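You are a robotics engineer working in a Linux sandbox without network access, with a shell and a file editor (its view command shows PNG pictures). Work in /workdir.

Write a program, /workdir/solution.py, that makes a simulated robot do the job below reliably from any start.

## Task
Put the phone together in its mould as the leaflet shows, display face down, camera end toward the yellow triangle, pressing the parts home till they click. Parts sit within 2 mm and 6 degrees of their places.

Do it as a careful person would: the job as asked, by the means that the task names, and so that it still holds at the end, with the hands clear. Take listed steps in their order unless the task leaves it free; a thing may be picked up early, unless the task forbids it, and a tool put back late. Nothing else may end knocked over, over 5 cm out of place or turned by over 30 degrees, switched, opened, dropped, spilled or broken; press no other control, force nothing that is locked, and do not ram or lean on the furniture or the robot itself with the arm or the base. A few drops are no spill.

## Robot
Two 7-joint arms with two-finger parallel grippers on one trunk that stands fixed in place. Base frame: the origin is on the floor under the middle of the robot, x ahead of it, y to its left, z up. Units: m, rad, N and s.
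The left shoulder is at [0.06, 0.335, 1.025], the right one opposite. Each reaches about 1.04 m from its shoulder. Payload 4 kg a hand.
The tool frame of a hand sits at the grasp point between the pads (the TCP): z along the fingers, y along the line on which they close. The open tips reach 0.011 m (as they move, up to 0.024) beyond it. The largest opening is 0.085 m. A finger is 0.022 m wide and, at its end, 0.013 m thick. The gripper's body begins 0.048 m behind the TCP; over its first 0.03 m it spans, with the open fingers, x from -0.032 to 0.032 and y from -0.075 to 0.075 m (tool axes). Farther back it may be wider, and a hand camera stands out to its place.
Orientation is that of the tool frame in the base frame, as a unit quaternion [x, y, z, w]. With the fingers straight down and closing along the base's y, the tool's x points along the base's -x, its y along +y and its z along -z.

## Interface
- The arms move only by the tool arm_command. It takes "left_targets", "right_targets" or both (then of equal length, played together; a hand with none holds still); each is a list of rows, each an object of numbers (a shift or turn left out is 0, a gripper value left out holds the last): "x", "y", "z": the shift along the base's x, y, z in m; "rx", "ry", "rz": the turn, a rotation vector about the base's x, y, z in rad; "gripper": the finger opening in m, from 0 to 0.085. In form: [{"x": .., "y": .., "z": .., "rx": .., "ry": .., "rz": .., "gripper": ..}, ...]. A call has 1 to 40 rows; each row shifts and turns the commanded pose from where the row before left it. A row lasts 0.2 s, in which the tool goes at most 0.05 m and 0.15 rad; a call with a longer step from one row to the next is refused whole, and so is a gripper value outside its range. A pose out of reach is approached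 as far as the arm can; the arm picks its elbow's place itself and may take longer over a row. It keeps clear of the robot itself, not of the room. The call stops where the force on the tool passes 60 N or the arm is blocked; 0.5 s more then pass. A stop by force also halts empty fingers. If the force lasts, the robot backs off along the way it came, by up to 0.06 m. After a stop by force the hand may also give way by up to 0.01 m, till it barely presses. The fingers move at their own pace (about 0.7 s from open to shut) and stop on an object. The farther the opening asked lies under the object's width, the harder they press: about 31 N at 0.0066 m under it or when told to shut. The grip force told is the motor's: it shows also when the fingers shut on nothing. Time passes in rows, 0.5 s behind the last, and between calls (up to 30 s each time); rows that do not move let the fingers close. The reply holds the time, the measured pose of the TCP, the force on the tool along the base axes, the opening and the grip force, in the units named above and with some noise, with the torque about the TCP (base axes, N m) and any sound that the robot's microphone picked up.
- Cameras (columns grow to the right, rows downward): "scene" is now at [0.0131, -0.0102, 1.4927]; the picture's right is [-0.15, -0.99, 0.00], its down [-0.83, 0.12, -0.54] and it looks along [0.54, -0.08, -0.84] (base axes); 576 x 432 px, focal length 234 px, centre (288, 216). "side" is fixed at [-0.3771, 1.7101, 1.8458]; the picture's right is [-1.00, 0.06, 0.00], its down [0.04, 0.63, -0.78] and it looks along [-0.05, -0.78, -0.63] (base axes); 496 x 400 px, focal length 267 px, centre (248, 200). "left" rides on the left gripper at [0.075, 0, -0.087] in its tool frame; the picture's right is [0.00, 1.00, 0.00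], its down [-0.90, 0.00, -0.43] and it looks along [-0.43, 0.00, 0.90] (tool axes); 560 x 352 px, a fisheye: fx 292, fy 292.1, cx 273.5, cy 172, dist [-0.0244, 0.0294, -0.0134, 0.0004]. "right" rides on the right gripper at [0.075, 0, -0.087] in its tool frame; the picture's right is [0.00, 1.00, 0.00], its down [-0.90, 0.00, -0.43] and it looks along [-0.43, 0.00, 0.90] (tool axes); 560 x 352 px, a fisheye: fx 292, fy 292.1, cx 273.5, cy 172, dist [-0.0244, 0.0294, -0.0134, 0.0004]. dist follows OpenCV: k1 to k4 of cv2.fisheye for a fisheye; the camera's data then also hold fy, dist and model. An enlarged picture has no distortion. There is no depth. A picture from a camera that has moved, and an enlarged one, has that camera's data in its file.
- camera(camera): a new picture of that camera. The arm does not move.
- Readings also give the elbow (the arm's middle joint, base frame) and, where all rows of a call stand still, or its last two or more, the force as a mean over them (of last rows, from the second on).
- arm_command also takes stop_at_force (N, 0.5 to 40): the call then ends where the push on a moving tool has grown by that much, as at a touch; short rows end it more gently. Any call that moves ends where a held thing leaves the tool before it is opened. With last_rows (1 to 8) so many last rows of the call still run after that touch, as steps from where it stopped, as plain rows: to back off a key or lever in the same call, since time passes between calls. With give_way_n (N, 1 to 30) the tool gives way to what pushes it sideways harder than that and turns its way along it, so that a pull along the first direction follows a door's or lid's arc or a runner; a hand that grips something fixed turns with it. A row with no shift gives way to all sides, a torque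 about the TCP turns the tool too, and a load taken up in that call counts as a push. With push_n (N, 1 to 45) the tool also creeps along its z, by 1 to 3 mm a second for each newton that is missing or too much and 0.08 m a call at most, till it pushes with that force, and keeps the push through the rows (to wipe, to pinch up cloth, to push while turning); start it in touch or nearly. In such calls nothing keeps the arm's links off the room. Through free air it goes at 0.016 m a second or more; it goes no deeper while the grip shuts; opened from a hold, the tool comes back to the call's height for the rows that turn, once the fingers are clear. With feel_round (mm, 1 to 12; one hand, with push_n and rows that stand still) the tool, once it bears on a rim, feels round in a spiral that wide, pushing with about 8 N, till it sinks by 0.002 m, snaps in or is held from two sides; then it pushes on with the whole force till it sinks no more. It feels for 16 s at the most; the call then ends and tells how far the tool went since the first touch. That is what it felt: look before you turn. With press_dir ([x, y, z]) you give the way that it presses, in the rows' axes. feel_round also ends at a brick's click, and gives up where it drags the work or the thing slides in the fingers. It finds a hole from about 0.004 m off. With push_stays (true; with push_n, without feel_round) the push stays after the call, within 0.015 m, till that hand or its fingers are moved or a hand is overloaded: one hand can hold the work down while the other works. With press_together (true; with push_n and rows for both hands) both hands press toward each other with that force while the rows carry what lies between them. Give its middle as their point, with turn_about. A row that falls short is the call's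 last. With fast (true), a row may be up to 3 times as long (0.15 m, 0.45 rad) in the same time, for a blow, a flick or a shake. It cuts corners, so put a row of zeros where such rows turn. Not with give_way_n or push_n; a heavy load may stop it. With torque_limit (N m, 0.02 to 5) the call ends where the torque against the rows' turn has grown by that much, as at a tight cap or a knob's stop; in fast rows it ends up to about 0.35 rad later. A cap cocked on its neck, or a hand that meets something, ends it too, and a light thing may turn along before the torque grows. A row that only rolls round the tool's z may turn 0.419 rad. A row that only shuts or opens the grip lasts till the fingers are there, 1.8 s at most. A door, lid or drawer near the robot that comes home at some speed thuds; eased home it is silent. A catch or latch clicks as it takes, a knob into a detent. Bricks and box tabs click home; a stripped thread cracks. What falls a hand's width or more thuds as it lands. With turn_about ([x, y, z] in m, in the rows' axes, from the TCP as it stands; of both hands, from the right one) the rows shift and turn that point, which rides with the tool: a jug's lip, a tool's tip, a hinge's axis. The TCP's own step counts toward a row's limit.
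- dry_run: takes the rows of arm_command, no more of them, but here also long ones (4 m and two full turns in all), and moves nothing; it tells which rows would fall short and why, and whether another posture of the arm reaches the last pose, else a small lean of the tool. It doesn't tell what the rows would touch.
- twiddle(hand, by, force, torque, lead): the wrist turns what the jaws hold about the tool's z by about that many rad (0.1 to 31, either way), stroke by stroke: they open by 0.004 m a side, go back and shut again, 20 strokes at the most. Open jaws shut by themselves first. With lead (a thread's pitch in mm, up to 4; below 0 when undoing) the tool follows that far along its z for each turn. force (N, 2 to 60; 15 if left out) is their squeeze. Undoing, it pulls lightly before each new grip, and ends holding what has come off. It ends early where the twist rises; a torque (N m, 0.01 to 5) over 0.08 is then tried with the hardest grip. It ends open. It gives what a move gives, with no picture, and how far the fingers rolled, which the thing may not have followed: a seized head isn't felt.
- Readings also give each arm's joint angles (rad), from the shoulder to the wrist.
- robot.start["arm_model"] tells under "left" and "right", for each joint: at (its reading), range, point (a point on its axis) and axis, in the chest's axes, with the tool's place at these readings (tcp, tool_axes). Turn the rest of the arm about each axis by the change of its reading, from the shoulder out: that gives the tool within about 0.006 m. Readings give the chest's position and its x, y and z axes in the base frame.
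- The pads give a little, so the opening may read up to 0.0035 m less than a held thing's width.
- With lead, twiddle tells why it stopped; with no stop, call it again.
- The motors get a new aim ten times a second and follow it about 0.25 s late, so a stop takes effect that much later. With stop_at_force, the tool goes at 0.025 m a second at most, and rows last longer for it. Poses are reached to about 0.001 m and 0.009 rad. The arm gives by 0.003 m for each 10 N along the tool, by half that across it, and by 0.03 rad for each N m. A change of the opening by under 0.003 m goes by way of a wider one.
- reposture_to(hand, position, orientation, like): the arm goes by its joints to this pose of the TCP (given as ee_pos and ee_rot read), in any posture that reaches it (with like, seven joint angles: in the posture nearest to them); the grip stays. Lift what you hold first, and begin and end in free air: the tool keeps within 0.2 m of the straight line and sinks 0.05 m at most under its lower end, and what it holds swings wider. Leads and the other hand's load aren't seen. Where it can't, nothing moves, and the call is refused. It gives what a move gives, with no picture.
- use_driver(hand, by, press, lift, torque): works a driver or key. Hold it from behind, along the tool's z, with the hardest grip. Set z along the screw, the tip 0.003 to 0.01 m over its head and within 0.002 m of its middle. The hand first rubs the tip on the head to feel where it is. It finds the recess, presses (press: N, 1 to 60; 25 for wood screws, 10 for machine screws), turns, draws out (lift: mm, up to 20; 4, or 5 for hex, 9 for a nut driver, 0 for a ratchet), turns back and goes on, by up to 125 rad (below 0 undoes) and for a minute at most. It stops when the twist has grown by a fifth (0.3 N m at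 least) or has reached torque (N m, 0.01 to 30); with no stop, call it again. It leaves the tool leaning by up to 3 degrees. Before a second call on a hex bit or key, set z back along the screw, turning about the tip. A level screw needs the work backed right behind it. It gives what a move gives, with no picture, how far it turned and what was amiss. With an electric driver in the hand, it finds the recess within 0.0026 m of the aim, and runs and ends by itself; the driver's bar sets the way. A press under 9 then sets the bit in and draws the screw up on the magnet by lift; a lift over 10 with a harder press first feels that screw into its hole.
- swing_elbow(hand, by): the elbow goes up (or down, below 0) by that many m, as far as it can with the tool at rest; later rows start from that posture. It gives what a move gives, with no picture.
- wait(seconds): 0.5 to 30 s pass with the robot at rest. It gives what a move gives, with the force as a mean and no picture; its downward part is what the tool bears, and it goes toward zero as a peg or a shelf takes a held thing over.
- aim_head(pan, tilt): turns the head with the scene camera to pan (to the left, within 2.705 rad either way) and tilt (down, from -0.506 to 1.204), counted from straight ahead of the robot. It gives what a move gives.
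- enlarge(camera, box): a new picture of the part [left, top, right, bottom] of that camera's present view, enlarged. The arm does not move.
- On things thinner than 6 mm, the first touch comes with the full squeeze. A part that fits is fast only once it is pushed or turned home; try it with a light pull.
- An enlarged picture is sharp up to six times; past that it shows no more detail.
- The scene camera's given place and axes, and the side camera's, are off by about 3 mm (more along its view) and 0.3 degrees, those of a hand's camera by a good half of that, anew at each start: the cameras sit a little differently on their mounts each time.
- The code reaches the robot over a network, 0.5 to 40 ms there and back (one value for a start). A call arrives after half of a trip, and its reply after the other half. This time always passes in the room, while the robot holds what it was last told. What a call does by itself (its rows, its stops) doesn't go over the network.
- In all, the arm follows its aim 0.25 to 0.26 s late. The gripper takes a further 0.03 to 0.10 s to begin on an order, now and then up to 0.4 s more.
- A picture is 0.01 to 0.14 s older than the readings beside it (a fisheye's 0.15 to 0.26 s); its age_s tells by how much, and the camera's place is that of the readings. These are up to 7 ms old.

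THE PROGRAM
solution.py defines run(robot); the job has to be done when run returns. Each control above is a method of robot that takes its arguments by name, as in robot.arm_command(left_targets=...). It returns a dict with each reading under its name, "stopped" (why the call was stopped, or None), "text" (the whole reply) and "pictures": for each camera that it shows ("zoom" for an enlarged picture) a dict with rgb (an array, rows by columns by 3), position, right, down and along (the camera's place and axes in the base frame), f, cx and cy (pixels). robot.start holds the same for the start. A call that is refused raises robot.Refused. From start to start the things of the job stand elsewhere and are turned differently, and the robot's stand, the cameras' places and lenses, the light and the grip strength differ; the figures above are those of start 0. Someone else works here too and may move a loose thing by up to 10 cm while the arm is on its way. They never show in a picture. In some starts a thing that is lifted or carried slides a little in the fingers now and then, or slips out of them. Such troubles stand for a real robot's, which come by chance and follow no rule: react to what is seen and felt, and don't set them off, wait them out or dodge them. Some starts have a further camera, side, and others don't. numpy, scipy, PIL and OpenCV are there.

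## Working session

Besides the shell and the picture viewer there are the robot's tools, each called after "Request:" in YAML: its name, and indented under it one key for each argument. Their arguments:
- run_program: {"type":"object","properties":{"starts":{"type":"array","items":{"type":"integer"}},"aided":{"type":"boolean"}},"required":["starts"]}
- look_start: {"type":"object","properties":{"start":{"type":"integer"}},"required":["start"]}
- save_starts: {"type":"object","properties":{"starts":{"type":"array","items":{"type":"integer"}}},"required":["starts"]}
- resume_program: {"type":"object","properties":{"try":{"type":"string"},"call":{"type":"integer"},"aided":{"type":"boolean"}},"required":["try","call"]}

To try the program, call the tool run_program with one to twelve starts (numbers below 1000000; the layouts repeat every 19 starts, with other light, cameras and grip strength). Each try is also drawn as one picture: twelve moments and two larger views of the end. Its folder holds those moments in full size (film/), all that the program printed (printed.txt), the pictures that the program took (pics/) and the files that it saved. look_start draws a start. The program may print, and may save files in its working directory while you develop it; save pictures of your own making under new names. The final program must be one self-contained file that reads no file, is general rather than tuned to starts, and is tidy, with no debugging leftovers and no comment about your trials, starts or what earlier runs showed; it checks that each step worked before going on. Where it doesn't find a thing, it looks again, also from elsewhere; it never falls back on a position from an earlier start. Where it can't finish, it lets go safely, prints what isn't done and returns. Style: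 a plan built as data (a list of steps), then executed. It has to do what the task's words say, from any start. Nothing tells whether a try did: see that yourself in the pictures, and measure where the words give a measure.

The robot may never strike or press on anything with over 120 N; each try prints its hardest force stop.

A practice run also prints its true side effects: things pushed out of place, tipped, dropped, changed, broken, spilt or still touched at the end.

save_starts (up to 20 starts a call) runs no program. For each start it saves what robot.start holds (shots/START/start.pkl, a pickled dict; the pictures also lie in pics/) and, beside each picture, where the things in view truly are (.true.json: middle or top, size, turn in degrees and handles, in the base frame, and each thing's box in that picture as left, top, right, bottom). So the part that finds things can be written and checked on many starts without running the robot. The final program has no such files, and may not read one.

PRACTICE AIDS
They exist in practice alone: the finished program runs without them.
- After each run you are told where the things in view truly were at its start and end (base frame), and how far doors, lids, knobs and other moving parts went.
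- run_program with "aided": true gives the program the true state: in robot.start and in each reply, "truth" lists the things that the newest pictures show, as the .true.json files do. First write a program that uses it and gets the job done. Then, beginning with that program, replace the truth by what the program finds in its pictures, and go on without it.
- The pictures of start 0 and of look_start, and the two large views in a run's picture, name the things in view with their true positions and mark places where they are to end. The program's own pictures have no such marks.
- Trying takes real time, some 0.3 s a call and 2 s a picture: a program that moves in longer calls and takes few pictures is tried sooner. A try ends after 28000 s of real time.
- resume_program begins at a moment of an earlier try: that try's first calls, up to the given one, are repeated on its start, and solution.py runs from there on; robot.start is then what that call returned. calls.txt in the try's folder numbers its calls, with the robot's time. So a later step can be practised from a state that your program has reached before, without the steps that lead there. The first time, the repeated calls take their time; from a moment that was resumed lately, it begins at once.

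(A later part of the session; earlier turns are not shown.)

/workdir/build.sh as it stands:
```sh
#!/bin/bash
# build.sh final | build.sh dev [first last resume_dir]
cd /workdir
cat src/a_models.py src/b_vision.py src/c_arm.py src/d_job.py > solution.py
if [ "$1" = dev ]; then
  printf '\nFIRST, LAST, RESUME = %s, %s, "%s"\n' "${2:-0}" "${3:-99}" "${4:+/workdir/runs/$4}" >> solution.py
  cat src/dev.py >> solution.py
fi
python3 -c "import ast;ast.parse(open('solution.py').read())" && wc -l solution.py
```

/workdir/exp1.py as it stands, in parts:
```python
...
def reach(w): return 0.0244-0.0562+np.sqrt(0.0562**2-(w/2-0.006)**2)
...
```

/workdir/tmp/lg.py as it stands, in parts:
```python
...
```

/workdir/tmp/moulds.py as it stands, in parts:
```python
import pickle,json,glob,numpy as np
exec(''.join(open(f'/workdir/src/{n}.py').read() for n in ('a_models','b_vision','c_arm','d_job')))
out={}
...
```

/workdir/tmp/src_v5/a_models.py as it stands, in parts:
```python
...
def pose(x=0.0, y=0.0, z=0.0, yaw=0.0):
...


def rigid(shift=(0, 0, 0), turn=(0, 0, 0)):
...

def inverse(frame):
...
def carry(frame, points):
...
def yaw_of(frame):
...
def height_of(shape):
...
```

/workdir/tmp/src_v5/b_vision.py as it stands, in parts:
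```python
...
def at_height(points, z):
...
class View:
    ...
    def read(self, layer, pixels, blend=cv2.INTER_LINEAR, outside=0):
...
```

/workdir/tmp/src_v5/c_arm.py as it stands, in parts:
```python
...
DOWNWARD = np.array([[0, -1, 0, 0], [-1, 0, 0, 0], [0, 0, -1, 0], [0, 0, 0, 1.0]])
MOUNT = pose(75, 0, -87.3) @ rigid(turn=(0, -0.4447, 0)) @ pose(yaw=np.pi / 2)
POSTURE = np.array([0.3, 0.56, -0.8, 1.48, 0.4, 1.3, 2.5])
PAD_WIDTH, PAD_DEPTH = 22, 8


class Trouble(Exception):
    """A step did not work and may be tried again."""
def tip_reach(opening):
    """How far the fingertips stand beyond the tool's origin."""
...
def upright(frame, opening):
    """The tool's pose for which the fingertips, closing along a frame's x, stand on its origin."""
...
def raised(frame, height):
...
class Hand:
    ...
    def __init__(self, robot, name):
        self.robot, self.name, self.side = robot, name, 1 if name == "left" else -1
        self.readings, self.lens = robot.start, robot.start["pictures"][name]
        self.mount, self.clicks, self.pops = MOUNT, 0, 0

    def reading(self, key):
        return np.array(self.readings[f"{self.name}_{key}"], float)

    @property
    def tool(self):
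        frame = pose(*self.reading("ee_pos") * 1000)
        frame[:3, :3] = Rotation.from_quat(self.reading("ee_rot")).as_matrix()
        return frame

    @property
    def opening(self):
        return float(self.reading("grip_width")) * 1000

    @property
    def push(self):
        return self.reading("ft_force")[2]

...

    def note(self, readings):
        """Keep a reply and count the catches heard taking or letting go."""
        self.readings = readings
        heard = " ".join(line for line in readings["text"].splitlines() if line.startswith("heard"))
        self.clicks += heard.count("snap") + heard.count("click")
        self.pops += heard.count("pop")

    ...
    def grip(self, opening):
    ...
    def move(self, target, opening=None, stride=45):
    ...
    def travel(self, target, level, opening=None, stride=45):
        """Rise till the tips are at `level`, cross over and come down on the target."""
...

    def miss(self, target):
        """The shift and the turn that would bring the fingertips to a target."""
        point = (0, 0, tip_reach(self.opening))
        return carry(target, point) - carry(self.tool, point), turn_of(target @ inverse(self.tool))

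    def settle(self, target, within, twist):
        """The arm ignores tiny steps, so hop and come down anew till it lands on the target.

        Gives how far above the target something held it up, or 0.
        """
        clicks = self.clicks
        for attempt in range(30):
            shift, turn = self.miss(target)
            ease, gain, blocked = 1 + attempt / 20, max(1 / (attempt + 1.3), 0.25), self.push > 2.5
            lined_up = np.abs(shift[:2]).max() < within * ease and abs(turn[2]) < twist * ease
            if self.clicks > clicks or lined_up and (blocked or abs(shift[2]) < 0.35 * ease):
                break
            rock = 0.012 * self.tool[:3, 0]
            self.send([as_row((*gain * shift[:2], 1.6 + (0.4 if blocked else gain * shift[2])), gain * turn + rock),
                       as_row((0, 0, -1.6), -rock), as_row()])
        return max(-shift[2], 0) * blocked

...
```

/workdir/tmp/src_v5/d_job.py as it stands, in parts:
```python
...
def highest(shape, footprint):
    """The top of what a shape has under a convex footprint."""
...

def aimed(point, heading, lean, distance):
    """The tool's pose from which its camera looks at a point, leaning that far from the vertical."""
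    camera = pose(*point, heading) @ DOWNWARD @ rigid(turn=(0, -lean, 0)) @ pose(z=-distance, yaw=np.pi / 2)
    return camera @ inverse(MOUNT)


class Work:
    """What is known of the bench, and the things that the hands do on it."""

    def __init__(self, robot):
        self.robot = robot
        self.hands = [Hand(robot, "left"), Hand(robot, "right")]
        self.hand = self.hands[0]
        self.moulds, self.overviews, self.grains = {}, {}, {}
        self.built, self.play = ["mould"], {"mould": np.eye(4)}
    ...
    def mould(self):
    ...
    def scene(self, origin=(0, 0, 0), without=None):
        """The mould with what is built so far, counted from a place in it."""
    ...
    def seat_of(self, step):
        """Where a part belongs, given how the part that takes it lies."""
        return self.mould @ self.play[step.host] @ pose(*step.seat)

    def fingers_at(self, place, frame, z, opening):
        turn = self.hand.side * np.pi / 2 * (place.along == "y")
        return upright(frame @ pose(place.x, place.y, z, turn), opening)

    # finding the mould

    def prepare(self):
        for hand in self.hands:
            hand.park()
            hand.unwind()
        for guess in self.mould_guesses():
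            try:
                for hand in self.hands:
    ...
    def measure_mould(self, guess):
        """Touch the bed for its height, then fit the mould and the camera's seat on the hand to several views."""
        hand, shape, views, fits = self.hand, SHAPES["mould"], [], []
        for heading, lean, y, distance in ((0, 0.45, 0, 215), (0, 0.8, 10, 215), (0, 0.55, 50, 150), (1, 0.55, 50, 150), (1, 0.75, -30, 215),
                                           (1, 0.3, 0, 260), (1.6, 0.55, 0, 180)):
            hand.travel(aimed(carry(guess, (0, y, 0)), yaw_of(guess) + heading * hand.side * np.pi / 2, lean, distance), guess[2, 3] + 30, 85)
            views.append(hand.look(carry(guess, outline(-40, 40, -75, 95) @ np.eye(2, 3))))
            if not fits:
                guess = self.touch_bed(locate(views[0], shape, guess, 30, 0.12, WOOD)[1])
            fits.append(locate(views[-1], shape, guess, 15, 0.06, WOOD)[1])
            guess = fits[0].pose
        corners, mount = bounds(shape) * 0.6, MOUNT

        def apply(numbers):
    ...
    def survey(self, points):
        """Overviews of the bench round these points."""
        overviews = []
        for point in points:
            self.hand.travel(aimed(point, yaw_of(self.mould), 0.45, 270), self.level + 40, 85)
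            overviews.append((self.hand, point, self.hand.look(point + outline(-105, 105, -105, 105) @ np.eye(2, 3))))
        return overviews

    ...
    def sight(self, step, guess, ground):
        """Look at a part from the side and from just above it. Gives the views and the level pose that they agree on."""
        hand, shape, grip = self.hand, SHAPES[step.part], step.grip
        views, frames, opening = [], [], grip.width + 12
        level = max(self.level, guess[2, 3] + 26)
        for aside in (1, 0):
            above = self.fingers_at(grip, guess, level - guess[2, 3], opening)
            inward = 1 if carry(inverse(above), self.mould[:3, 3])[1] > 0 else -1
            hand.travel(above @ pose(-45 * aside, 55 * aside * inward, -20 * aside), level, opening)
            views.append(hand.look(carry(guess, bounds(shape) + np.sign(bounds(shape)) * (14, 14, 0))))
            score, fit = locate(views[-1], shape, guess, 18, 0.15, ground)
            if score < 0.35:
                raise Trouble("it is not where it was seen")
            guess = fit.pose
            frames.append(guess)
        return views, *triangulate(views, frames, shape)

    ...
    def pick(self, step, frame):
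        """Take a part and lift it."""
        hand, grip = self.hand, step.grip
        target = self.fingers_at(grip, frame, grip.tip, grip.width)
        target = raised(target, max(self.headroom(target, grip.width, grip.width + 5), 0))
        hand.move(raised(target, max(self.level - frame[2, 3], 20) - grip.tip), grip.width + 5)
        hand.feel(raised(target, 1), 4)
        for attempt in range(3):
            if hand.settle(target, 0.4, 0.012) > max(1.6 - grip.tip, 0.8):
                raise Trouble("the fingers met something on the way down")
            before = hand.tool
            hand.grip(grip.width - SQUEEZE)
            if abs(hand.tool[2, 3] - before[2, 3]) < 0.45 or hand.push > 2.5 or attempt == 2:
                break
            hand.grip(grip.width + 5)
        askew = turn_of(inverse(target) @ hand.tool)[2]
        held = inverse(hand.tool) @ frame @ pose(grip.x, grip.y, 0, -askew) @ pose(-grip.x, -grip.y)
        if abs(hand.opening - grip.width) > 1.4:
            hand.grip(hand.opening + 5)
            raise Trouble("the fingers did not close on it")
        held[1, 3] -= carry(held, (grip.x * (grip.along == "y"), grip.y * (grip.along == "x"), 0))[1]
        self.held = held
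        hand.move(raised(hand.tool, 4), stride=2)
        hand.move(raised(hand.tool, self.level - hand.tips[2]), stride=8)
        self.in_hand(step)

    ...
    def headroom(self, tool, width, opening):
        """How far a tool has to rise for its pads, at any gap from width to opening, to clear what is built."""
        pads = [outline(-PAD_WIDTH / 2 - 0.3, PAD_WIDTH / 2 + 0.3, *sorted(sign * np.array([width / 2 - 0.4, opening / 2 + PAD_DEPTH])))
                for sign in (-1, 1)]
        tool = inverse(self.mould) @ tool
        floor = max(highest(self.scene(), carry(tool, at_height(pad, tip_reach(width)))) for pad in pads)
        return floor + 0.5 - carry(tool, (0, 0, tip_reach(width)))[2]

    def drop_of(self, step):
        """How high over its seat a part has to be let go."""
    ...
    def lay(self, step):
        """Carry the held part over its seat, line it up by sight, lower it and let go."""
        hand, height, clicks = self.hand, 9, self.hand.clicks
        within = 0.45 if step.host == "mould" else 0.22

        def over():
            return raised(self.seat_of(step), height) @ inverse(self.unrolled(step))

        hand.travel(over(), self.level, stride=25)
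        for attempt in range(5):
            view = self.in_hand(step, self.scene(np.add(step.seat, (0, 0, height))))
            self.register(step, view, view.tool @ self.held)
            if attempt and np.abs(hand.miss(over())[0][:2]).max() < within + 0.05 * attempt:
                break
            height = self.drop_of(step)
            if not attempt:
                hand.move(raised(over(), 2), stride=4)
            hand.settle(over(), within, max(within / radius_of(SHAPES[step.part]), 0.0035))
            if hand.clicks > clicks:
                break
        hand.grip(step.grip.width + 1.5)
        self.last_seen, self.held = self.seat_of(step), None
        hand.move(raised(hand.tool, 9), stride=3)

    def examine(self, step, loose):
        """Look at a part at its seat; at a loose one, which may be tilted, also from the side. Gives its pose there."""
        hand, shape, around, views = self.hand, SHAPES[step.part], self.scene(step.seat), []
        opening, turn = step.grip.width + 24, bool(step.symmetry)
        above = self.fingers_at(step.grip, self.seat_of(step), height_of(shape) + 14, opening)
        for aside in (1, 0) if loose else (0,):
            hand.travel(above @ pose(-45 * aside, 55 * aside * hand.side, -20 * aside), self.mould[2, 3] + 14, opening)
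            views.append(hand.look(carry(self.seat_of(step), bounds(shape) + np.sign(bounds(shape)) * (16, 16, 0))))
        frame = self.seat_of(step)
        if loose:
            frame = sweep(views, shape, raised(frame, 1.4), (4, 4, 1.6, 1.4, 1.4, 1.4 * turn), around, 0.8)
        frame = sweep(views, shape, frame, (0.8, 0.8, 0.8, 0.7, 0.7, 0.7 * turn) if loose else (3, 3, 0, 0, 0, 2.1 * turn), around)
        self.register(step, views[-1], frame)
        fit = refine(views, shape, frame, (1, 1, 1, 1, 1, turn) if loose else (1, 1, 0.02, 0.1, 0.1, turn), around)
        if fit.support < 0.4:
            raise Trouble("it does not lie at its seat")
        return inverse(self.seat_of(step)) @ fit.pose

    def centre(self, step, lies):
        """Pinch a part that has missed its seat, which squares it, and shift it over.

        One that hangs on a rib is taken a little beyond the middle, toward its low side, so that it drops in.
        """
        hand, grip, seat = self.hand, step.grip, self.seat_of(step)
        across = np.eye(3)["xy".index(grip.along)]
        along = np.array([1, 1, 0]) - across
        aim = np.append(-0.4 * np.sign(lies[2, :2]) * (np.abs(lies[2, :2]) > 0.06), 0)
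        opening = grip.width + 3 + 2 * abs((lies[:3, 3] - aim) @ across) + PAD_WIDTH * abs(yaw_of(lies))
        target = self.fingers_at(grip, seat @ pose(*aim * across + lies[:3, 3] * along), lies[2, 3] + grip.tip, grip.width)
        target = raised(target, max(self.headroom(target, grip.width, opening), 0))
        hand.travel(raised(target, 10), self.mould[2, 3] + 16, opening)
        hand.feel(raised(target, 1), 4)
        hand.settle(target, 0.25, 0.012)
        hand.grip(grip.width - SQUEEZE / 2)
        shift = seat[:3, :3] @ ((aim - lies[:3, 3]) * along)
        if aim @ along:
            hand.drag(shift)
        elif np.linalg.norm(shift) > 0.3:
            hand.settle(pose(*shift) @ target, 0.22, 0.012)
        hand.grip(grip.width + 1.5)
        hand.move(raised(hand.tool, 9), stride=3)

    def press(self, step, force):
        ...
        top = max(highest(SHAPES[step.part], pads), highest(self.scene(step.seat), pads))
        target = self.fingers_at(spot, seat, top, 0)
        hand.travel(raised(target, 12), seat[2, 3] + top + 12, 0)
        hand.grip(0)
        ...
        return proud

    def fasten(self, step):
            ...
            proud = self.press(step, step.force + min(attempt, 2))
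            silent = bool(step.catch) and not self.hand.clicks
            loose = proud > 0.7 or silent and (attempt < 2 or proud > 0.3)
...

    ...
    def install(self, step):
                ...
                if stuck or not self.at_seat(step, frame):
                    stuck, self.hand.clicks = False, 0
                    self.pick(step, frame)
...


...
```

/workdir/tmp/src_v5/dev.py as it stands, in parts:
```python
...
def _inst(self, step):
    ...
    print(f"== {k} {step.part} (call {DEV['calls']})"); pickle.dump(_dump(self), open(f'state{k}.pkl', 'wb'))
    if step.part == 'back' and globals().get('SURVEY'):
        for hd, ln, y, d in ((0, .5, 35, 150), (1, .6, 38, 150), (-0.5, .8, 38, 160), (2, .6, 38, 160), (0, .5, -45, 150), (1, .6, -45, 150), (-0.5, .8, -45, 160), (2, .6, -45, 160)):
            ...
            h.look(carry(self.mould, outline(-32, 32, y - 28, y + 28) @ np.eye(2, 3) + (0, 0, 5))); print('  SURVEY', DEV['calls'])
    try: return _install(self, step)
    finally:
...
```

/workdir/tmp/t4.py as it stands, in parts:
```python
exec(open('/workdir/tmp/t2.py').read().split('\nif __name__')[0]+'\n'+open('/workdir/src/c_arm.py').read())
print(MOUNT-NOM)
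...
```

```bash
cd /workdir && python3 - <<'E'
import re
def sub(path, a, b, n=1):
    s=open(path).read(); assert s.count(a)>=1, a; assert n==0 or s.count(a)==n, (s.count(a), a); open(path,'w').write(s.replace(a,b))
c='src/c_arm.py'; d='src/d_job.py'
sub(c,'''PAD_WIDTH, PAD_DEPTH = 22, 8
''','''PAD_WIDTH, PAD_DEPTH = 22, 8
LEANS = sorted(np.arange(-50, 51) / 100, key=abs)
''')
sub(c,'''        self.mount, self.clicks, self.pops = MOUNT, 0, 0
''','''        self.mount, self.clicks, self.pops = MOUNT, 0, 0
        model = robot.start["arm_model"][name]
        shoulder, elbow, wrist, tcp = np.array(model["point"][1::2] + [model["tcp"]]) * 1000
        self.shoulder = shoulder + np.multiply(robot.start["chest position"], 1000)
        self.span = np.linalg.norm(elbow - shoulder) + np.linalg.norm(wrist - elbow) - 6
        self.wrist = (0, 0, -np.linalg.norm(tcp - wrist))
''')
sub(c,'''    @property
    def tips(self):''','''    @property
    def rubs(self):
        return np.hypot(*self.reading("ft_force")[:2]) > 3.5

    @property
    def tips(self):''')
sub(c,'''    def note(self, readings):''','''    def reaches(self, tool):
        return np.linalg.norm(carry(tool, self.wrist) - self.shoulder) < self.span

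    def reachable(self, tool, pivot):
        """Lean a pose about a point till the arm reaches it."""
        axis = np.cross((0, 0, 1), pivot - self.shoulder)
        for lean in LEANS:
            leaning = rigid(pivot, lean * axis / np.linalg.norm(axis)) @ pose(*-pivot) @ tool
            if self.reaches(leaning):
                return leaning
        raise Trouble("the arm does not reach there")

    def note(self, readings):''')
sub(c,'''            if self.clicks > clicks or lined_up''','''            if self.clicks > clicks or self.rubs or lined_up''')
sub(c,'''    def miss(self, target):''','''    def aim(self, point, heading, lean, distance, level):
        """Go where the camera looks at a point, leaning that far from the vertical."""
        camera = pose(*point, heading) @ DOWNWARD @ rigid(turn=(0, -lean, 0)) @ pose(z=-distance, yaw=np.pi / 2)
        self.travel(self.reachable(camera @ inverse(MOUNT), point), level, 85)

    def miss(self, target):''')
s=open(d).read(); i=s.index('def aimed('); j=s.index('class Work:'); open(d,'w').write(s[:i]+s[j:])
sub(d,'''    def fingers_at(self, place, frame, z, opening):
        turn = self.hand.side * np.pi / 2 * (place.along == "y")
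        return upright(frame @ pose(place.x, place.y, z, turn), opening)
''','''    def fingers_at(self, place, z, opening, frame, *later):
        """The tool's pose at a place on a part, leaning as far as it must to reach the part there and later."""
        turn = self.hand.side * np.pi / 2 * (place.along == "y")
        for lean in LEANS:
            grasp = upright(pose(place.x, place.y, z, turn) @ rigid(turn=(lean, 0, 0)), opening)
            if all(self.hand.reaches(where @ grasp) for where in (frame, *later)):
                return frame @ grasp
        raise Trouble("the arm does not reach there")

    def beside(self, tool, frame):
        """A second viewpoint on a part: on the side toward the mould's middle, unless that is out of reach."""
        inward = 1 if carry(inverse(tool), self.mould[:3, 3])[1] > 0 else -1
        sides = [tool @ pose(-45, 55 * side, -20) for side in (inward, -inward)]
        if not self.hand.reaches(sides[0]):
            sides.sort(key=lambda side: np.linalg.norm(side[:3, 3] - self.hand.shoulder))
        return self.hand.reachable(sides[0], frame[:3, 3])
''')
sub(d,'''            hand.travel(aimed(carry(guess, (0, y, 0)), yaw_of(guess) + heading * hand.side * np.pi / 2, lean, distance), guess[2, 3] + 30, 85)''',
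'''            hand.aim(carry(guess, (0, y, 0)), yaw_of(guess) + heading * hand.side * np.pi / 2, lean, distance, guess[2, 3] + 30)''')
sub(d,'''self.hand.travel(aimed(point, yaw_of(self.mould), 0.45, 270), self.level + 40, 85)''','''self.hand.aim(point, yaw_of(self.mould), 0.45, 270, self.level + 40)''')
sub(d,'''        for aside in (1, 0):
            above = self.fingers_at(grip, guess, level - guess[2, 3], opening)
            inward = 1 if carry(inverse(above), self.mould[:3, 3])[1] > 0 else -1
            hand.travel(above @ pose(-45 * aside, 55 * aside * inward, -20 * aside), level, opening)
''','''        for aside in (True, False):
            above = self.fingers_at(grip, level - guess[2, 3], opening, guess)
            hand.travel(self.beside(above, guess) if aside else above, level, opening)
''')
sub(d,'''self.fingers_at(grip, frame, grip.tip, grip.width)''','''self.fingers_at(grip, grip.tip, grip.width, frame, self.seat_of(step))''')
sub(d,'''        tool = inverse(self.mould) @ tool
        floor = max(highest(self.scene(), carry(tool, at_height(pad, tip_reach(width)))) for pad in pads)
        return floor + 0.5 - carry(tool, (0, 0, tip_reach(width)))[2]
''','''        soles = [carry(inverse(self.mould) @ tool, at_height(pad, tip_reach(width))) for pad in pads]
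        return max(highest(self.scene(), sole) + 0.5 - sole[:, 2].min() for sole in soles)
''')
sub(d,'''        hand, height, clicks = self.hand, 9, self.hand.clicks''','''        hand, height, spare, clicks = self.hand, 9, 0, self.hand.clicks''')
sub(d,'''            if attempt and np.abs(hand.miss(over())[0][:2]).max() < within + 0.05 * attempt:
                break
            height = self.drop_of(step)
            if not attempt:
                hand.move(raised(over(), 2), stride=4)
''','''            if attempt and np.abs(hand.miss(over())[0][:2]).max() < within + 0.05 * attempt:
                break
            spare += 0.6 * hand.rubs
            height = self.drop_of(step) + spare
            if not attempt or hand.rubs:
                hand.move(raised(over(), 3 if hand.rubs else 2), stride=4)
''')
sub(d,'''        above = self.fingers_at(step.grip, self.seat_of(step), height_of(shape) + 14, opening)
        for aside in (1, 0) if loose else (0,):
            hand.travel(above @ pose(-45 * aside, 55 * aside * hand.side, -20 * aside), self.mould[2, 3] + 14, opening)
''','''        above = self.fingers_at(step.grip, height_of(shape) + 14, opening, self.seat_of(step))
        for viewpoint in (self.beside(above, self.seat_of(step)), above) if loose else (above,):
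            hand.travel(viewpoint, self.mould[2, 3] + 14, opening)
''')
sub(d,'''self.fingers_at(grip, seat @ pose(*aim * across + lies[:3, 3] * along), lies[2, 3] + grip.tip, grip.width)''','''self.fingers_at(grip, lies[2, 3] + grip.tip, grip.width, seat @ pose(*aim * across + lies[:3, 3] * along))''')
sub(d,'''self.fingers_at(spot, seat, top, 0)''','''self.fingers_at(spot, top, 0, seat)''')
E
grep -n "fingers_at\|aimed" src/*.py | cut -c1-170
```

```text
src/d_job.py:115:    def fingers_at(self, place, z, opening, frame, *later):
src/d_job.py:249:            above = self.fingers_at(grip, level - guess[2, 3], opening, guess)
src/d_job.py:303:        target = self.fingers_at(grip, grip.tip, grip.width, frame, self.seat_of(step))
src/d_job.py:415:        above = self.fingers_at(step.grip, height_of(shape) + 14, opening, self.seat_of(step))
src/d_job.py:439:        target = self.fingers_at(grip, lies[2, 3] + grip.tip, grip.width, seat @ pose(*aim * across + lies[:3, 3] * along))
src/d_job.py:459:        target = self.fingers_at(spot, top, 0, seat)
src/dev.py:101:            h = self.hand; h.travel(aimed(carry(self.mould, (0, y, 5)), yaw_of(self.mould) + hd * h.side * np.pi / 2, ln, d), self.level + 10, 85)
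```

```bash
cd /workdir && cat > tmp/sub.py <<'E'
def sub(path, a, b, n=1):
    s=open(path).read(); assert s.count(a)>=1, a; assert n==0 or s.count(a)==n, (s.count(a), a); open(path,'w').write(s.replace(a,b))
def cut(path, a, b, new=''):
    s=open(path).read(); i=s.index(a); j=s.index(b,i) if b else len(s); open(path,'w').write(s[:i]+new+s[j:])
A,B,C,D,DEV=['/workdir/src/'+n+'.py' for n in ('a_models','b_vision','c_arm','d_job','dev')]
E
python3 - <<'E'
exec(open('/workdir/tmp/sub.py').read())
cut(D,'    def beside(self','    # finding the mould','''    def beside(self, tool, frame, side):
        """A second viewpoint on a part: on that side of the first, unless the other is easier to reach."""
        sides = [tool @ pose(-45, 55 * sign, -20) for sign in (side, -side)]
        if not self.hand.reaches(sides[0]):
            sides.sort(key=lambda other: np.linalg.norm(other[:3, 3] - self.hand.shoulder))
        return self.hand.reachable(sides[0], frame[:3, 3])

''')
sub(D,'''            hand.travel(self.beside(above, guess) if aside else above, level, opening)
''','''            inward = 1 if carry(inverse(above), self.mould[:3, 3])[1] > 0 else -1
            hand.travel(self.beside(above, guess, inward) if aside else above, level, opening)
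''')
sub(D,'self.beside(above, self.seat_of(step)), above)','self.beside(above, self.seat_of(step), hand.side), above)')
cut(DEV,"    if step.part == 'back' and globals()","    try: return _install")
sub(D,'silent = bool(step.catch) and not self.hand.clicks','silent = bool(step.catch) and self.hand.clicks <= self.hand.pops')
sub(D,'stuck, self.hand.clicks = False, 0','stuck, self.hand.clicks, self.hand.pops = False, 0, 0')
E
./build.sh dev 0 99; python3 - <<'E'
import re,glob,collections
S=collections.defaultdict(list)
for d in glob.glob('/workdir/runs/03[34]*'):
    part=None
    for l in open(d+'/log.txt'):
        m=re.match(r'== \d+ (.*) \(',l)
        if m: part=m.group(1)
        if 'start1' in d and part=='link cable': break
        m=re.search(r'likeliest \[\(([\d.]+), .*?\), \(([\d.]+)',l)
        if m: S[part,'0like'].append(m.group(1)+'/'+m.group(2))
        m=re.match(r' +score ([\d.]+)',l)
        if m and part: S[part,'1score'].append(m.group(1))
        m=re.search(r'ov\d+ inspect .* s=([\d.]+)',l)
        if m: S[part,'2insp'].append(m.group(1))
for p in dict.fromkeys(k[0] for k in S): print(p, *[' '.join(S[p,k])+' |' for k in ('0like','1score','2insp')])
E
```

```text
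1297 solution.py
display 0.85/0.4 0.86/0.36 | 0.78 0.88 0.79 0.89 | 0.64 0.70 0.64 0.64 |
middle frame 0.93/0.47 0.93/0.52 | 0.84 0.94 0.85 0.93 | 0.71 0.80 0.63 0.80 |
selfie camera 0.83/0.53 0.82/0.54 0.83/0.53 | 0.88 0.86 0.90 0.86 0.88 0.85 | 0.97 0.97 0.73 0.96 0.92 0.97 |
earpiece 0.91/0.57 0.89/0.57 0.9/0.57 | 0.90 0.93 0.90 0.92 0.91 0.91 | 0.89 0.98 0.81 0.98 0.81 0.98 |
main board 0.74/0.69 0.69/0.67 0.73/0.49 | 0.71 0.81 0.68 0.81 0.71 0.81 | 0.75 0.82 0.80 0.81 0.79 0.79 |
wide camera 0.64/0.52 0.63/0.54 0.64/0.54 | 0.82 0.77 0.82 0.78 0.80 0.78 | 0.93 0.96 0.92 0.97 0.89 0.93 |
main camera 0.71/0.55 0.67/0.54 0.67/0.55 | 0.78 0.77 0.82 0.79 0.77 0.79 | 0.96 0.97 0.94 0.96 0.95 0.97 |
board cover 0.79/0.68 0.77/0.7 0.81/0.63 | 0.85 0.86 0.82 0.81 0.85 0.83 | 0.93 0.97 0.75 0.89 0.87 0.93 |
vibration motor 0.79/0.78 0.77/0.76 0.78/0.76 | 0.87 0.83 0.88 0.85 0.86 0.84 | 0.96 0.97 0.98 0.97 1.00 0.96 |
charging board 0.64/0.46 0.6/0.42 0.6/0.49 | 0.77 0.69 0.78 0.70 0.75 0.68 | 0.87 0.87 0.80 0.89 0.76 0.88 |
loudspeaker 0.75/0.6 0.75/0.58 0.74/0.61 | 0.89 0.85 0.90 0.89 0.89 0.88 | 0.82 0.89 0.86 0.89 0.83 0.92 |
port cover 0.69/0.6 0.71/0.57 0.69/0.6 | 0.81 0.85 0.82 0.87 0.80 0.86 | 0.89 0.83 0.85 0.80 0.88 0.84 |
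battery 0.79/0.54 0.82/0.55 0.83/0.79 0.78/0.57 | 0.90 0.81 0.89 0.83 0.88 0.80 0.88 0.81 | 0.85 0.92 0.87 0.92 0.89 0.92 0.95 0.93 0.99 |
link cable 0.83/0.6 0.84/0.64 | 0.74 0.77 0.71 0.77 | 0.90 0.95 0.94 0.93 |
back 0.6/0.29 0.58/0.28 | 0.63 0.57 0.64 0.55 | 0.70 0.74 0.60 0.60 0.68 |
lens cover 0.78/0.44 0.78/0.45 | 0.91 0.78 0.92 0.80 | 0.87 0.91 0.90 0.92 |
```

Request:
run_program:
  starts: [15,12]
  aided: true

```text
start 15: the program ran to its end; ended at 1371 s after 1195 calls; force stops 0; side effects: none; picture: runs/036_start15/film.png
truly, at the start (base frame, m): cleaned display middle [0.58, 0.129, 0.754], turned -94.0 degrees; earpiece middle [0.485, -0.28, 0.755], turned -87.0 degrees; selfie camera middle [0.533, -0.278, 0.755], turned -87.0 degrees; middle frame middle [0.574, 0.04, 0.755], turned -94.0 degrees; main board middle [0.689, 0.123, 0.754], turned -94.0 degrees; board cover middle [0.684, 0.033, 0.754], turned -94.0 degrees; small battery middle [0.763, 0.118, 0.755], turned -94.0 degrees; link cable middle [0.758, 0.028, 0.755], turned -94.0 degrees; phone back middle [0.525, -0.189, 0.756], turned -87.0 degrees; charging board middle [0.644, -0.17, 0.755], turned -87.0 degrees; main camera middle [0.647, -0.228, 0.755], turned -87.0 degrees; wide camera middle [0.649, -0.286, 0.755], turned -87.0 degrees; loudspeaker middle [0.708, -0.167, 0.755], turned -87.0 degrees; port cover middle [0.71, -0.225, 0.755], turned -87.0 degrees; lens cover middle [0.713, -0.283, 0.754], turned -87.0 degrees; spacer sleeve middle [0.515, 0.24, 0.762], turned -90.0 degrees
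truly, at the end (base frame, m): cleaned display middle [0.605, -0.065, 0.759], turned -90.0 degrees; earpiece middle [0.661, -0.065, 0.764], turned -91.0 degrees; selfie camera middle [0.661, -0.08, 0.764], turned -90.0 degrees; middle frame middle [0.605, -0.065, 0.762], turned -90.0 degrees; main board middle [0.642, -0.065, 0.763], turned -90.0 degrees; board cover middle [0.645, -0.08, 0.766], turned -90.0 degrees; small battery middle [0.598, -0.065, 0.764], turned -90.0 degrees; link cable middle [0.758, 0.013, 0.747], turned -95.0 degrees; phone back middle [0.525, -0.189, 0.756], turned -87.0 degrees; charging board middle [0.555, -0.072, 0.764], turned -90.0 degrees; main camera middle [0.644, -0.046, 0.765], turned -91.0 degrees; wide camera middle [0.644, -0.06, 0.765], turned -90.0 degrees; loudspeaker middle [0.555, -0.053, 0.764], turned -90.0 degrees; port cover middle [0.551, -0.072, 0.765], turned -90.0 degrees; lens cover middle [0.713, -0.283, 0.754], turned -87.0 degrees; clamp bar middle [0.551, 0.358, 0.758], turned -90.0 degrees
middle frame: it slipped out of the fingers
battery: it slipped out of the fingers
link cable: it slipped out of the fingers
link cable: the fingers met something on the way down
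link cable: the fingers met something on the way down
link cable: the fingers met something on the way down
link cable: the fingers met something on the way down
link cable: the fingers met something on the way down
link cable: the fingers met something on the way down
Stopped: the link cable could not be put in.
Not put in: link cable, back, lens cover
== done link cable calls 159 real 262s

start 12: the program ran to its end; ended at 1391 s after 1222 calls; force stops 0; side effects: none; picture: runs/036_start12/film.png
truly, at the start (base frame, m): cleaned display middle [0.542, 0.128, 0.754], turned -86.0 degrees; earpiece middle [0.535, -0.267, 0.755], turned -85.0 degrees; selfie camera middle [0.583, -0.263, 0.755], turned -85.0 degrees; vibration motor middle [0.631, -0.258, 0.755], turned -85.0 degrees; middle frame middle [0.549, 0.038, 0.755], turned -86.0 degrees; main board middle [0.652, 0.135, 0.754], turned -86.0 degrees; board cover middle [0.658, 0.046, 0.754], turned -86.0 degrees; small battery middle [0.726, 0.141, 0.755], turned -86.0 degrees; link cable middle [0.732, 0.051, 0.755], turned -86.0 degrees; phone back middle [0.571, -0.174, 0.756], turned -85.0 degrees; charging board middle [0.689, -0.15, 0.755], turned -85.0 degrees; main camera middle [0.694, -0.207, 0.755], turned -85.0 degrees; wide camera middle [0.7, -0.265, 0.755], turned -85.0 degrees; loudspeaker middle [0.753, -0.144, 0.755], turned -85.0 degrees; port cover middle [0.758, -0.202, 0.755], turned -85.0 degrees; lens cover middle [0.763, -0.259, 0.754], turned -85.0 degrees
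truly, at the end (base frame, m): cleaned display middle [0.605, -0.065, 0.759], turned -90.0 degrees; earpiece middle [0.661, -0.065, 0.764], turned -89.0 degrees; selfie camera middle [0.661, -0.08, 0.764], turned -90.0 degrees; vibration motor middle [0.561, -0.087, 0.764], turned -93.0 degrees; middle frame middle [0.605, -0.065, 0.762], turned -90.0 degrees; main board middle [0.642, -0.065, 0.763], turned -90.0 degrees; board cover middle [0.645, -0.08, 0.766], turned -88.0 degrees; small battery middle [0.597, -0.065, 0.764], turned -90.0 degrees; link cable middle [0.597, -0.075, 0.765], turned -90.0 degrees; phone back middle [0.605, -0.065, 0.765], turned -90.0 degrees; charging board middle [0.555, -0.072, 0.764], turned -89.0 degrees; main camera middle [0.643, -0.046, 0.765], turned -90.0 degrees; wide camera middle [0.644, -0.06, 0.765], turned -91.0 degrees; loudspeaker middle [0.554, -0.053, 0.764], turned -90.0 degrees; port cover middle [0.55, -0.072, 0.765], turned -90.0 degrees; lens cover middle [0.644, -0.053, 0.77], turned -90.0 degrees
The phone is put together.
== done lens cover calls 76 real 137s
```

```bash
cd /workdir; python3 tmp/lg.py 36 0 15 '^\S|PROUD|CENTRED|left the' | grep -v "^== [0-9]" | cut -c1-150 | awk '{printf "%s ; ", $0} /== done/{print ""}' | sed 's/ \[[0-9]*\] press([0-9]*): PROUD/P/g; s/== done//' | cut -c1-330
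```

```text
# /workdir/runs/036_start12 ; P 0.07 ;  display calls 54 real 64s ; 
P 0.25 ;  middle frame calls 55 real 74s ; 
P -0.19 ;  selfie camera calls 58 real 79s ; 
P 1.33 ;  [353] centre(11): CENTRED ; P -0.13 ;  earpiece calls 112 real 160s ; 
P 0.40 ;  main board calls 56 real 96s ; 
P 0.25 ;  wide camera calls 60 real 106s ; 
P -0.28 ;  main camera calls 103 real 170s ; 
P 0.11 ;  board cover calls 49 real 75s ; 
P 1.29 ;  [742] centre(8): CENTRED ; P -0.28 ;  vibration motor calls 120 real 188s ; 
P 0.06 ;  [852] centre(19): CENTRED ; P -0.19 ;  charging board calls 105 real 190s ; 
P -0.09 ;  loudspeaker calls 56 real 109s ; 
P -0.17 ;  port cover calls 46 real 83s ; 
P 0.03 ;  battery calls 66 real 133s ; 
P -0.21 ;  link cable calls 53 real 78s ; 
P 0.20 ;  back calls 60 real 116s ; 
P -0.48 ;  lens cover calls 76 real 137s ; 
The phone is put together. ; # /workdir/runs/036_start15 ; P -0.16 ;  display calls 50 real 60s ; 
 [161] ['stopped in row 5 (left hand): the held thing left the tool'] ; middle frame: it slipped out of the fingers ; P -0.48 ;  middle frame calls 94 real 139s ; 
P -0.45 ;  selfie camera calls 85 real 131s ; 
P -0.36 ;  earpiece calls 52 real 73s ; 
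P -0.09 ;  main board calls 73 real 122s ; 
P -0.19 ;  wide camera calls 57 real 94s ; 
P 0.12 ;  main camera calls 102 real 175s ; 
P -0.03 ;  board cover calls 72 real 111s ; 
P -0.50 ;  vibration motor calls 104 real 190s ; 
P -0.24 ;  charging board calls 67 real 128s ; 
P -0.15 ;  loudspeaker calls 44 real 82s ; 
P -0.44 ;  port cover calls 48 real 83s ; 
 [966] ['stopped in row 7 (left hand): the held thing left the tool'] ; battery: it slipped out of the fingers ; P -0.21 ;  battery calls 96 real 167s ; 
 [1053] ['stopped in row 3 (left hand): the held thing left the tool'] ; link cable: it slipped out of the fingers ; link cable: the fingers met something on the way down ; link cable: the fingers met something on the way down ; link cable: the fingers met something on the way down ; link cable: the fingers met something on the 
Stopped: the link cable could not be put in. ; Not put in: link cable, back, lens cover ; 
```

```bash
cd /workdir && awk '/== 13 link/{f=1} f' runs/036_start15/log.txt | cut -c1-200 | head -60
```

```text
== 13 link cable (call 1034)
    likeliest [(0.82, (-93, 153)), (0.61, (-206, -1)), (0.45, (248, 31)), (0.42, (250, -24))] 0s
    ov213 locate link cable s=0.42 at [-88.29 150.1   -5.  ] deg [-0.   0.  -4.2] moved [ 0.11  0.14 -0.  ]
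      score 0.72
    ov214 locate link cable s=0.50 at [-85.02 147.6   -5.  ] deg [-0.   0.  -3.6] moved [0.11 0.27 0.  ]
      score 0.80
      tri z -13.8 gap 0.3
    ov215 locate link cable s=0.54 at [-84.05 154.65 -13.85] deg [ 0.   -0.   -3.65] moved [ 0.1 -0.1  0. ]
      score 0.77
    ov216 locate link cable s=0.84 at [-84.44 154.99 -13.85] deg [-0.    0.   -3.55] moved [-0.01 -0.09  0.  ]
      score 0.84
      tri z -12.8 gap 0.0
    ov217 inspect link cable s=0.69 at [-84.41 154.49 -13.03] deg [-0.    0.   -3.62] moved [ 0.05  0.21 -0.26]
  [1048] arm_command ['stopped in row 8 (left hand): the force on the tool changed by as much as was asked; the commanded pose now li']
  [1053] arm_command ['stopped in row 3 (left hand): the held thing left the tool; the commanded pose is now the measured one']
link cable: it slipped out of the fingers
    likeliest [(0.84, (-80, 147)), (0.83, (-78, 147)), (0.79, (-78, 147)), (0.77, (-80, 147)), (0.6, (-80, 147))] 1s
    ov218 locate link cable s=0.42 at [-82.74 149.44  -5.  ] deg [-0.    0.   -5.34] moved [ 0.09  0.35 -0.  ]
      score 0.75
    ov219 locate link cable s=0.64 at [-79.9  146.36  -5.  ] deg [-0.    0.   -4.99] moved [ 0.12 -0.34  0.  ]
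      score 0.81
      tri z -13.8 gap 0.4
    ov220 locate link cable s=0.54 at [-78.57 153.15 -13.77] deg [-0.    0.   -4.98] moved [0.1  0.05 0.  ]
      score 0.79
    ov221 locate link cable s=0.72 at [-78.74 153.59 -13.77] deg [-0.    0.   -4.96] moved [-0.08 -0.14  0.  ]
      score 0.81
      tri z -12.9 gap 0.2
    ov222 inspect link cable s=0.61 at [-78.8  153.09 -13.19] deg [-0.    0.   -5.01] moved [-0.01  0.09 -0.3 ]
    ov223 inspect link cable s=0.56 at [-79.27 152.72 -12.25] deg [-1.22  1.13 -5.59] moved [ 0.37  0.79 -1.52]
  [1072] arm_command ['stopped in row 10 (left hand): the force on the tool changed by as much as was asked; the commanded pose now l']
  [1073] settle(1): 12.5 miss [ -0.96   0.88 -12.49] [ 4.  4. -2.] tips [-77.93 154.05  -1.47] w=16.0 gf=0.2 F=[-3.7  0.7 10.9]
link cable: the fingers met something on the way down
    likeliest [(0.83, (-78, 147)), (0.83, (-78, 147)), (0.79, (-78, 147)), (0.77, (-80, 147)), (0.59, (-80, 147))] 1s
    ov224 locate link cable s=0.43 at [-82.39 148.76  -5.  ] deg [-0.    0.   -5.49] moved [-0.03  0.11 -0.  ]
      score 0.73
    ov225 locate link cable s=0.64 at [-79.92 146.32  -5.  ] deg [-0.   -0.   -4.94] moved [0.09 0.26 0.  ]
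      score 0.81
      tri z -13.4 gap 0.0
    ov226 locate link cable s=0.59 at [-78.71 153.33 -13.45] deg [-0.    0.   -4.94] moved [-0.04  0.13 -0.  ]
      score 0.79
    ov227 locate link cable s=0.60 at [-78.98 153.6  -13.45] deg [-0.   -0.   -5.74] moved [-0.3  -0.15 -0.  ]
      score 0.82
      tri z -12.6 gap 0.0
    ov228 inspect link cable s=0.66 at [-78.7  153.38 -13.3 ] deg [-0.    0.   -4.96] moved [ 0.3   0.35 -0.68]
    ov229 inspect link cable s=0.53 at [-79.19 153.03 -12.39] deg [-0.93  1.97 -5.47] moved [ 0.33  0.63 -0.94]
  [1092] arm_command ['stopped in row 9 (left hand): the force on the tool changed by as much as was asked; the commanded pose now li']
  [1100] settle(8): 12.6 miss [ -0.38  -0.07 -12.58] [ 2.  0. -1.] tips [-78.78 153.75  -1.48] w=16.3 gf=0.8 F=[1.3 0.2 6.6]
link cable: the fingers met something on the way down
    likeliest [(0.84, (-78, 147)), (0.84, (-78, 147)), (0.8, (-78, 147)), (0.77, (-78, 147)), (0.6, (-80, 147))] 1s
    ov230 locate link cable s=0.42 at [-80.09 148.59  -5.  ] deg [-0.   -0.   -4.58] moved [ 0.07  0.01 -0.  ]
      score 0.74
    ov231 locate link cable s=0.59 at [-79.47 146.24  -5.  ] deg [-0.    0.   -5.01] moved [0.16 0.06 0.  ]
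      score 0.79
      tri z -9.2 gap 1.4
    ov232 locate link cable s=0.45 at [-80.55 150.98  -9.16] deg [-0.    0.   -5.14] moved [ 0.03  0.16 -0.  ]
      score 0.77
    ov233 locate link cable s=0.59 at [-79.15 149.97  -9.16] deg [-0.    0.   -5.45] moved [-0.   -0.04 -0.  ]
      score 0.82
      tri z -12.8 gap 0.2
    ov234 inspect link cable s=0.62 at [-78.63 153.14 -13.15] deg [-0.    0.   -4.96] moved [ 0.17  0.78 -0.3 ]
```

```bash
cd /workdir && awk '/== 12 batt/{f=1} /== 13 link/{f=0} f' runs/036_start15/log.txt | cut -c1-190 | head -40;  awk '/== 1 mid/{f=1} /== 2 self/{f=0} f' runs/036_start15/log.txt | cut -c1-190 | head -30; grep TRUTH runs/036_start15/log.txt | tail -2; rm -f tmp/m.png; python3 - <<'E'
import cv2,numpy as np,glob
fs=sorted(glob.glob('/workdir/runs/036_start15/v*.png')); fs=[f for f in fs if 950<int(f[-8:-4])<1068]; print([f[-8:-4] for f in fs])
ims=[cv2.resize(cv2.imread(f)[::-1,::-1],(380,380)) for f in fs]
for i,f in zip(ims,fs): cv2.putText(i,f[-8:-4],(3,15),0,0.6,(0,255,255),2)
while len(ims)%5: ims.append(ims[0]*0)
cv2.imwrite('tmp/m.png',np.vstack([np.hstack(ims[i:i+5]) for i in range(0,len(ims),5)]))
E
```

```text
== 12 battery (call 938)
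    likeliest [(0.76, (-183, 158)), (0.57, (-199, 3)), (0.35, (61, -16)), (0.35, (55, -140))] 1s
    ov193 locate battery s=0.87 at [-183.62  157.89   -5.  ] deg [-0.    0.   -3.65] moved [-0.07 -0.23 -0.  ]
      score 0.90
    ov194 locate battery s=0.99 at [-183.19  158.09   -5.  ] deg [ 0.   -0.   -3.63] moved [ 0.02  0.23 -0.  ]
      score 0.79
      tri z -5.4 gap 0.4
    ov195 inspect battery s=0.75 at [-183.4   157.92   -4.99] deg [ 0.   -0.   -3.64] moved [-0.2  -0.45  0.46]
    ov196 inspect battery s=0.99 at [-183.19  158.09   -5.  ] deg [ 0.   -0.   -3.63] moved [ 0.2   0.18 -0.  ]
  [955] settle(6): 0.0 miss [-0.15 -0.33  0.39] [ 3.  2. -2.] tips [-183.52  158.21   -3.76] w=49.1 gf=0.0 F=[ 0.2 -0.1  0.2]
  [956] grip(1): tips [-183.5   158.54   -3.89] w=44.0 gf=7.0 F=[-0.8  0.1  1.9]
  [957] grip(1): tips [-183.36  158.42   -4.43] w=48.7 gf=0.1 F=[ 0.4 -1.1 -0.9]
  [960] settle(3): 0.0 miss [ 0.35 -0.43 -0.21] [3. 2. 0.] tips [-183.62  157.71   -3.29] w=48.4 gf=0.0 F=[-0.1 -0.6 -0.4]
  [961] grip(1): tips [-183.79  158.39   -3.8 ] w=43.9 gf=8.0 F=[ 0.7  0.7 -0.8]
    ov197 in_hand battery s=0.75 at [-182.95  158.77   22.6 ] deg [ 0.01  0.22 -3.76] moved [0.01 0.84 0.  ]
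    ov198 in_hand battery s=0.73 at [-182.94  158.78   22.6 ] deg [ 0.01  0.22 -3.76] moved [0.01 0.45 0.  ]
  [966] arm_command ['stopped in row 7 (left hand): the held thing left the tool; the commanded pose is now the measured one']
battery: it slipped out of the fingers
    likeliest [(0.67, (-100, 80)), (0.65, (-100, 80)), (0.59, (-100, 80)), (0.48, (-100, 80)), (0.3, (-43, 73))] 1s
    ov199 locate battery s=0.30 at [-101.38   82.26   -5.  ] deg [-0.   0.   2.8] moved [ 0.14  0.16 -0.  ]
      score 0.79
    ov200 locate battery s=0.33 at [-101.34   80.09   -5.  ] deg [-0.    0.   -0.13] moved [0.06 0.53 0.  ]
      score 0.67
      tri z -8.0 gap 1.6
    ov201 inspect battery s=0.25 at [-101.48   82.5    -8.26] deg [-0.    0.    0.01] moved [-0.07  0.81 -0.31]
    ov202 inspect battery s=0.83 at [-101.31   84.31   -5.32] deg [-13.7    1.52   1.06] moved [ 0.07 -0.12  0.14]
  [986] settle(5): 0.0 miss [-0.41 -0.42 -0.43] [ 6.  1. -0.] tips [-101.69   84.97   -3.36] w=48.7 gf=0.0 F=[0.1 0.3 0.6]
  [987] grip(1): tips [-101.78   84.54   -3.32] w=43.9 gf=6.7 F=[ 1.4 -1.1  1.9]
  [988] grip(1): tips [-100.75   83.98   -2.81] w=49.5 gf=0.0 F=[ 0.2 -1.2 -0.5]
  [992] settle(4): 0.0 miss [-0.16  0.43  0.06] [ 4. -1. -0.] tips [-100.83   84.74   -3.71] w=49.5 gf=0.0 F=[-0.6 -0.7  1.4]
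  [993] grip(1): tips [-101.29   85.4    -4.53] w=43.8 gf=7.5 F=[-0.5 -0.6  0.5]
    ov203 in_hand battery s=0.70 at [-99.61  84.78  23.32] deg [-13.69   0.82   1.16] moved [0.09 0.27 0.  ]
    ov204 in_hand battery s=0.70 at [-99.61  84.82  23.31] deg [-13.69   0.33   1.19] moved [ 0.09 -0.09  0.  ]
    ov205 in_hand battery s=0.86 at [ 0.92 -7.4  13.5 ] deg [-0.16 -1.23 -0.48] moved [-0.02  0.04  0.  ]
    ov206 register middle frame s=0.56 at [-0.47  0.26  2.5 ] deg [ 0.   -0.   -0.13] moved [-0.18  0.13  0.  ]
  [1001] drop_of(0): 2.76
  [1007] settle(5): 0.0 miss [ 0.03 -0.26 -0.15] [4. 3. 1.] tips [-0.8  -6.6   7.83] w=43.8 gf=8.0 F=[ 0.   0.  -0.7]
    ov207 in_hand battery s=0.97 at [-0.57 -7.24  6.72] deg [ 0.17 -1.48 -0.44] moved [ 0.07  0.02 -0.  ]
    ov208 register middle frame s=0.58 at [-0.15  0.4   2.5 ] deg [ 0.   -0.   -0.04] moved [-0.08  0.14  0.  ]
  [1009] drop_of(0): 2.76
== 1 middle frame (call 140)
    likeliest [(0.92, (-103, -31)), (0.65, (-103, -19)), (0.44, (59, -136)), (0.43, (63, -16))] 1s
    ov29 locate middle frame s=0.68 at [-104.86  -31.08   -5.  ] deg [ 0.    0.   -3.56] moved [-0.06  0.02  0.  ]
      score 0.86
    ov30 locate middle frame s=0.75 at [-104.48  -31.05   -5.  ] deg [ 0.    0.   -3.55] moved [-0.01  0.05  0.  ]
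      score 0.93
      tri z -4.4 gap 0.2
    ov31 inspect middle frame s=0.71 at [-104.55  -31.14   -4.43] deg [ 0.    0.   -3.52] moved [-0.07  0.24 -0.  ]
    ov32 inspect middle frame s=0.75 at [-104.48  -31.06   -5.  ] deg [ 0.    0.   -3.55] moved [ 0.07 -0.24  0.  ]
  [155] settle(5): 0.0 miss [ 0.38 -0.04  0.34] [-4. -4. -5.] tips [-104.51  -31.43   -6.08] w=65.0 gf=0.1 F=[-0.3 -0.3  0.1]
  [156] grip(1): tips [-104.22  -31.64   -7.37] w=59.9 gf=6.6 F=[-0.1  0.   0.6]
    ov33 in_hand middle frame s=0.68 at [-104.77  -29.16   26.99] deg [ 0.01 -0.05 -3.47] moved [0.21 0.03 0.09]
    ov34 in_hand middle frame s=0.68 at [-104.76  -29.11   26.98] deg [ 0.01 -0.01 -3.46] moved [-0.18 -0.32  0.08]
  [161] arm_command ['stopped in row 5 (left hand): the held thing left the tool; the commanded pose is now the measured one']
middle frame: it slipped out of the fingers
    likeliest [(0.86, (-59, -12)), (0.83, (-59, -12)), (0.79, (-59, -12)), (0.78, (-59, -12)), (0.62, (-59, -12))] 2s
    ov35 locate middle frame s=0.29 at [-62.69 -14.65  -5.  ] deg [-0.   -0.   -4.15] moved [-0.27  0.23 -0.  ]
      score 0.84
    ov36 locate middle frame s=0.29 at [-60.24 -12.77  -5.  ] deg [-0.    0.   -4.03] moved [-0.08 -0.08  0.  ]
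      score 0.85
      tri z 0.3 gap 0.2
    ov37 locate middle frame s=0.32 at [-61.5  -15.92   0.28] deg [-0.   -0.   -4.03] moved [-0.1  -0.19 -0.  ]
      score 0.80
    ov38 locate middle frame s=0.39 at [-59.57 -15.61   0.28] deg [-0.   -0.   -3.52] moved [ 0.04 -0.08 -0.  ]
      score 0.82
      tri z 3.3 gap 0.9
    ov39 inspect middle frame s=0.18 at [-60.18 -16.67   2.75] deg [ 0.   -0.   -3.16] moved [-0.48  0.68 -0.59]
    ov40 inspect middle frame s=0.70 at [-60.   -15.96   1.09] deg [-2.07 -8.26 -3.61] moved [ 0.02  0.01 -0.19]
  [196] settle(13): 0.0 miss [-0.66 -0.12 -0.45] [-4.  2.  0.] tips [-60.02 -15.33   0.83] w=65.1 gf=0.4 F=[-0.5 -0.7  2.4]
  [197] grip(1): tips [-60.99 -14.85   0.19] w=58.9 gf=5.2 F=[-0.1  0.8  4.4]
  TRUTH [('small battery', [0.598, -0.065, 0.764], -90.0, 0, [0.762, 0.766])]
  TRUTH [('link cable', [0.758, 0.013, 0.747], -95.0, 0, [0.745, 0.748])]
['0965', '0972', '0975', '0979', '0997', '1001', '1009', '1016', '1034', '1037', '1040', '1043', '1046', '1058', '1061', '1064', '1067']
```

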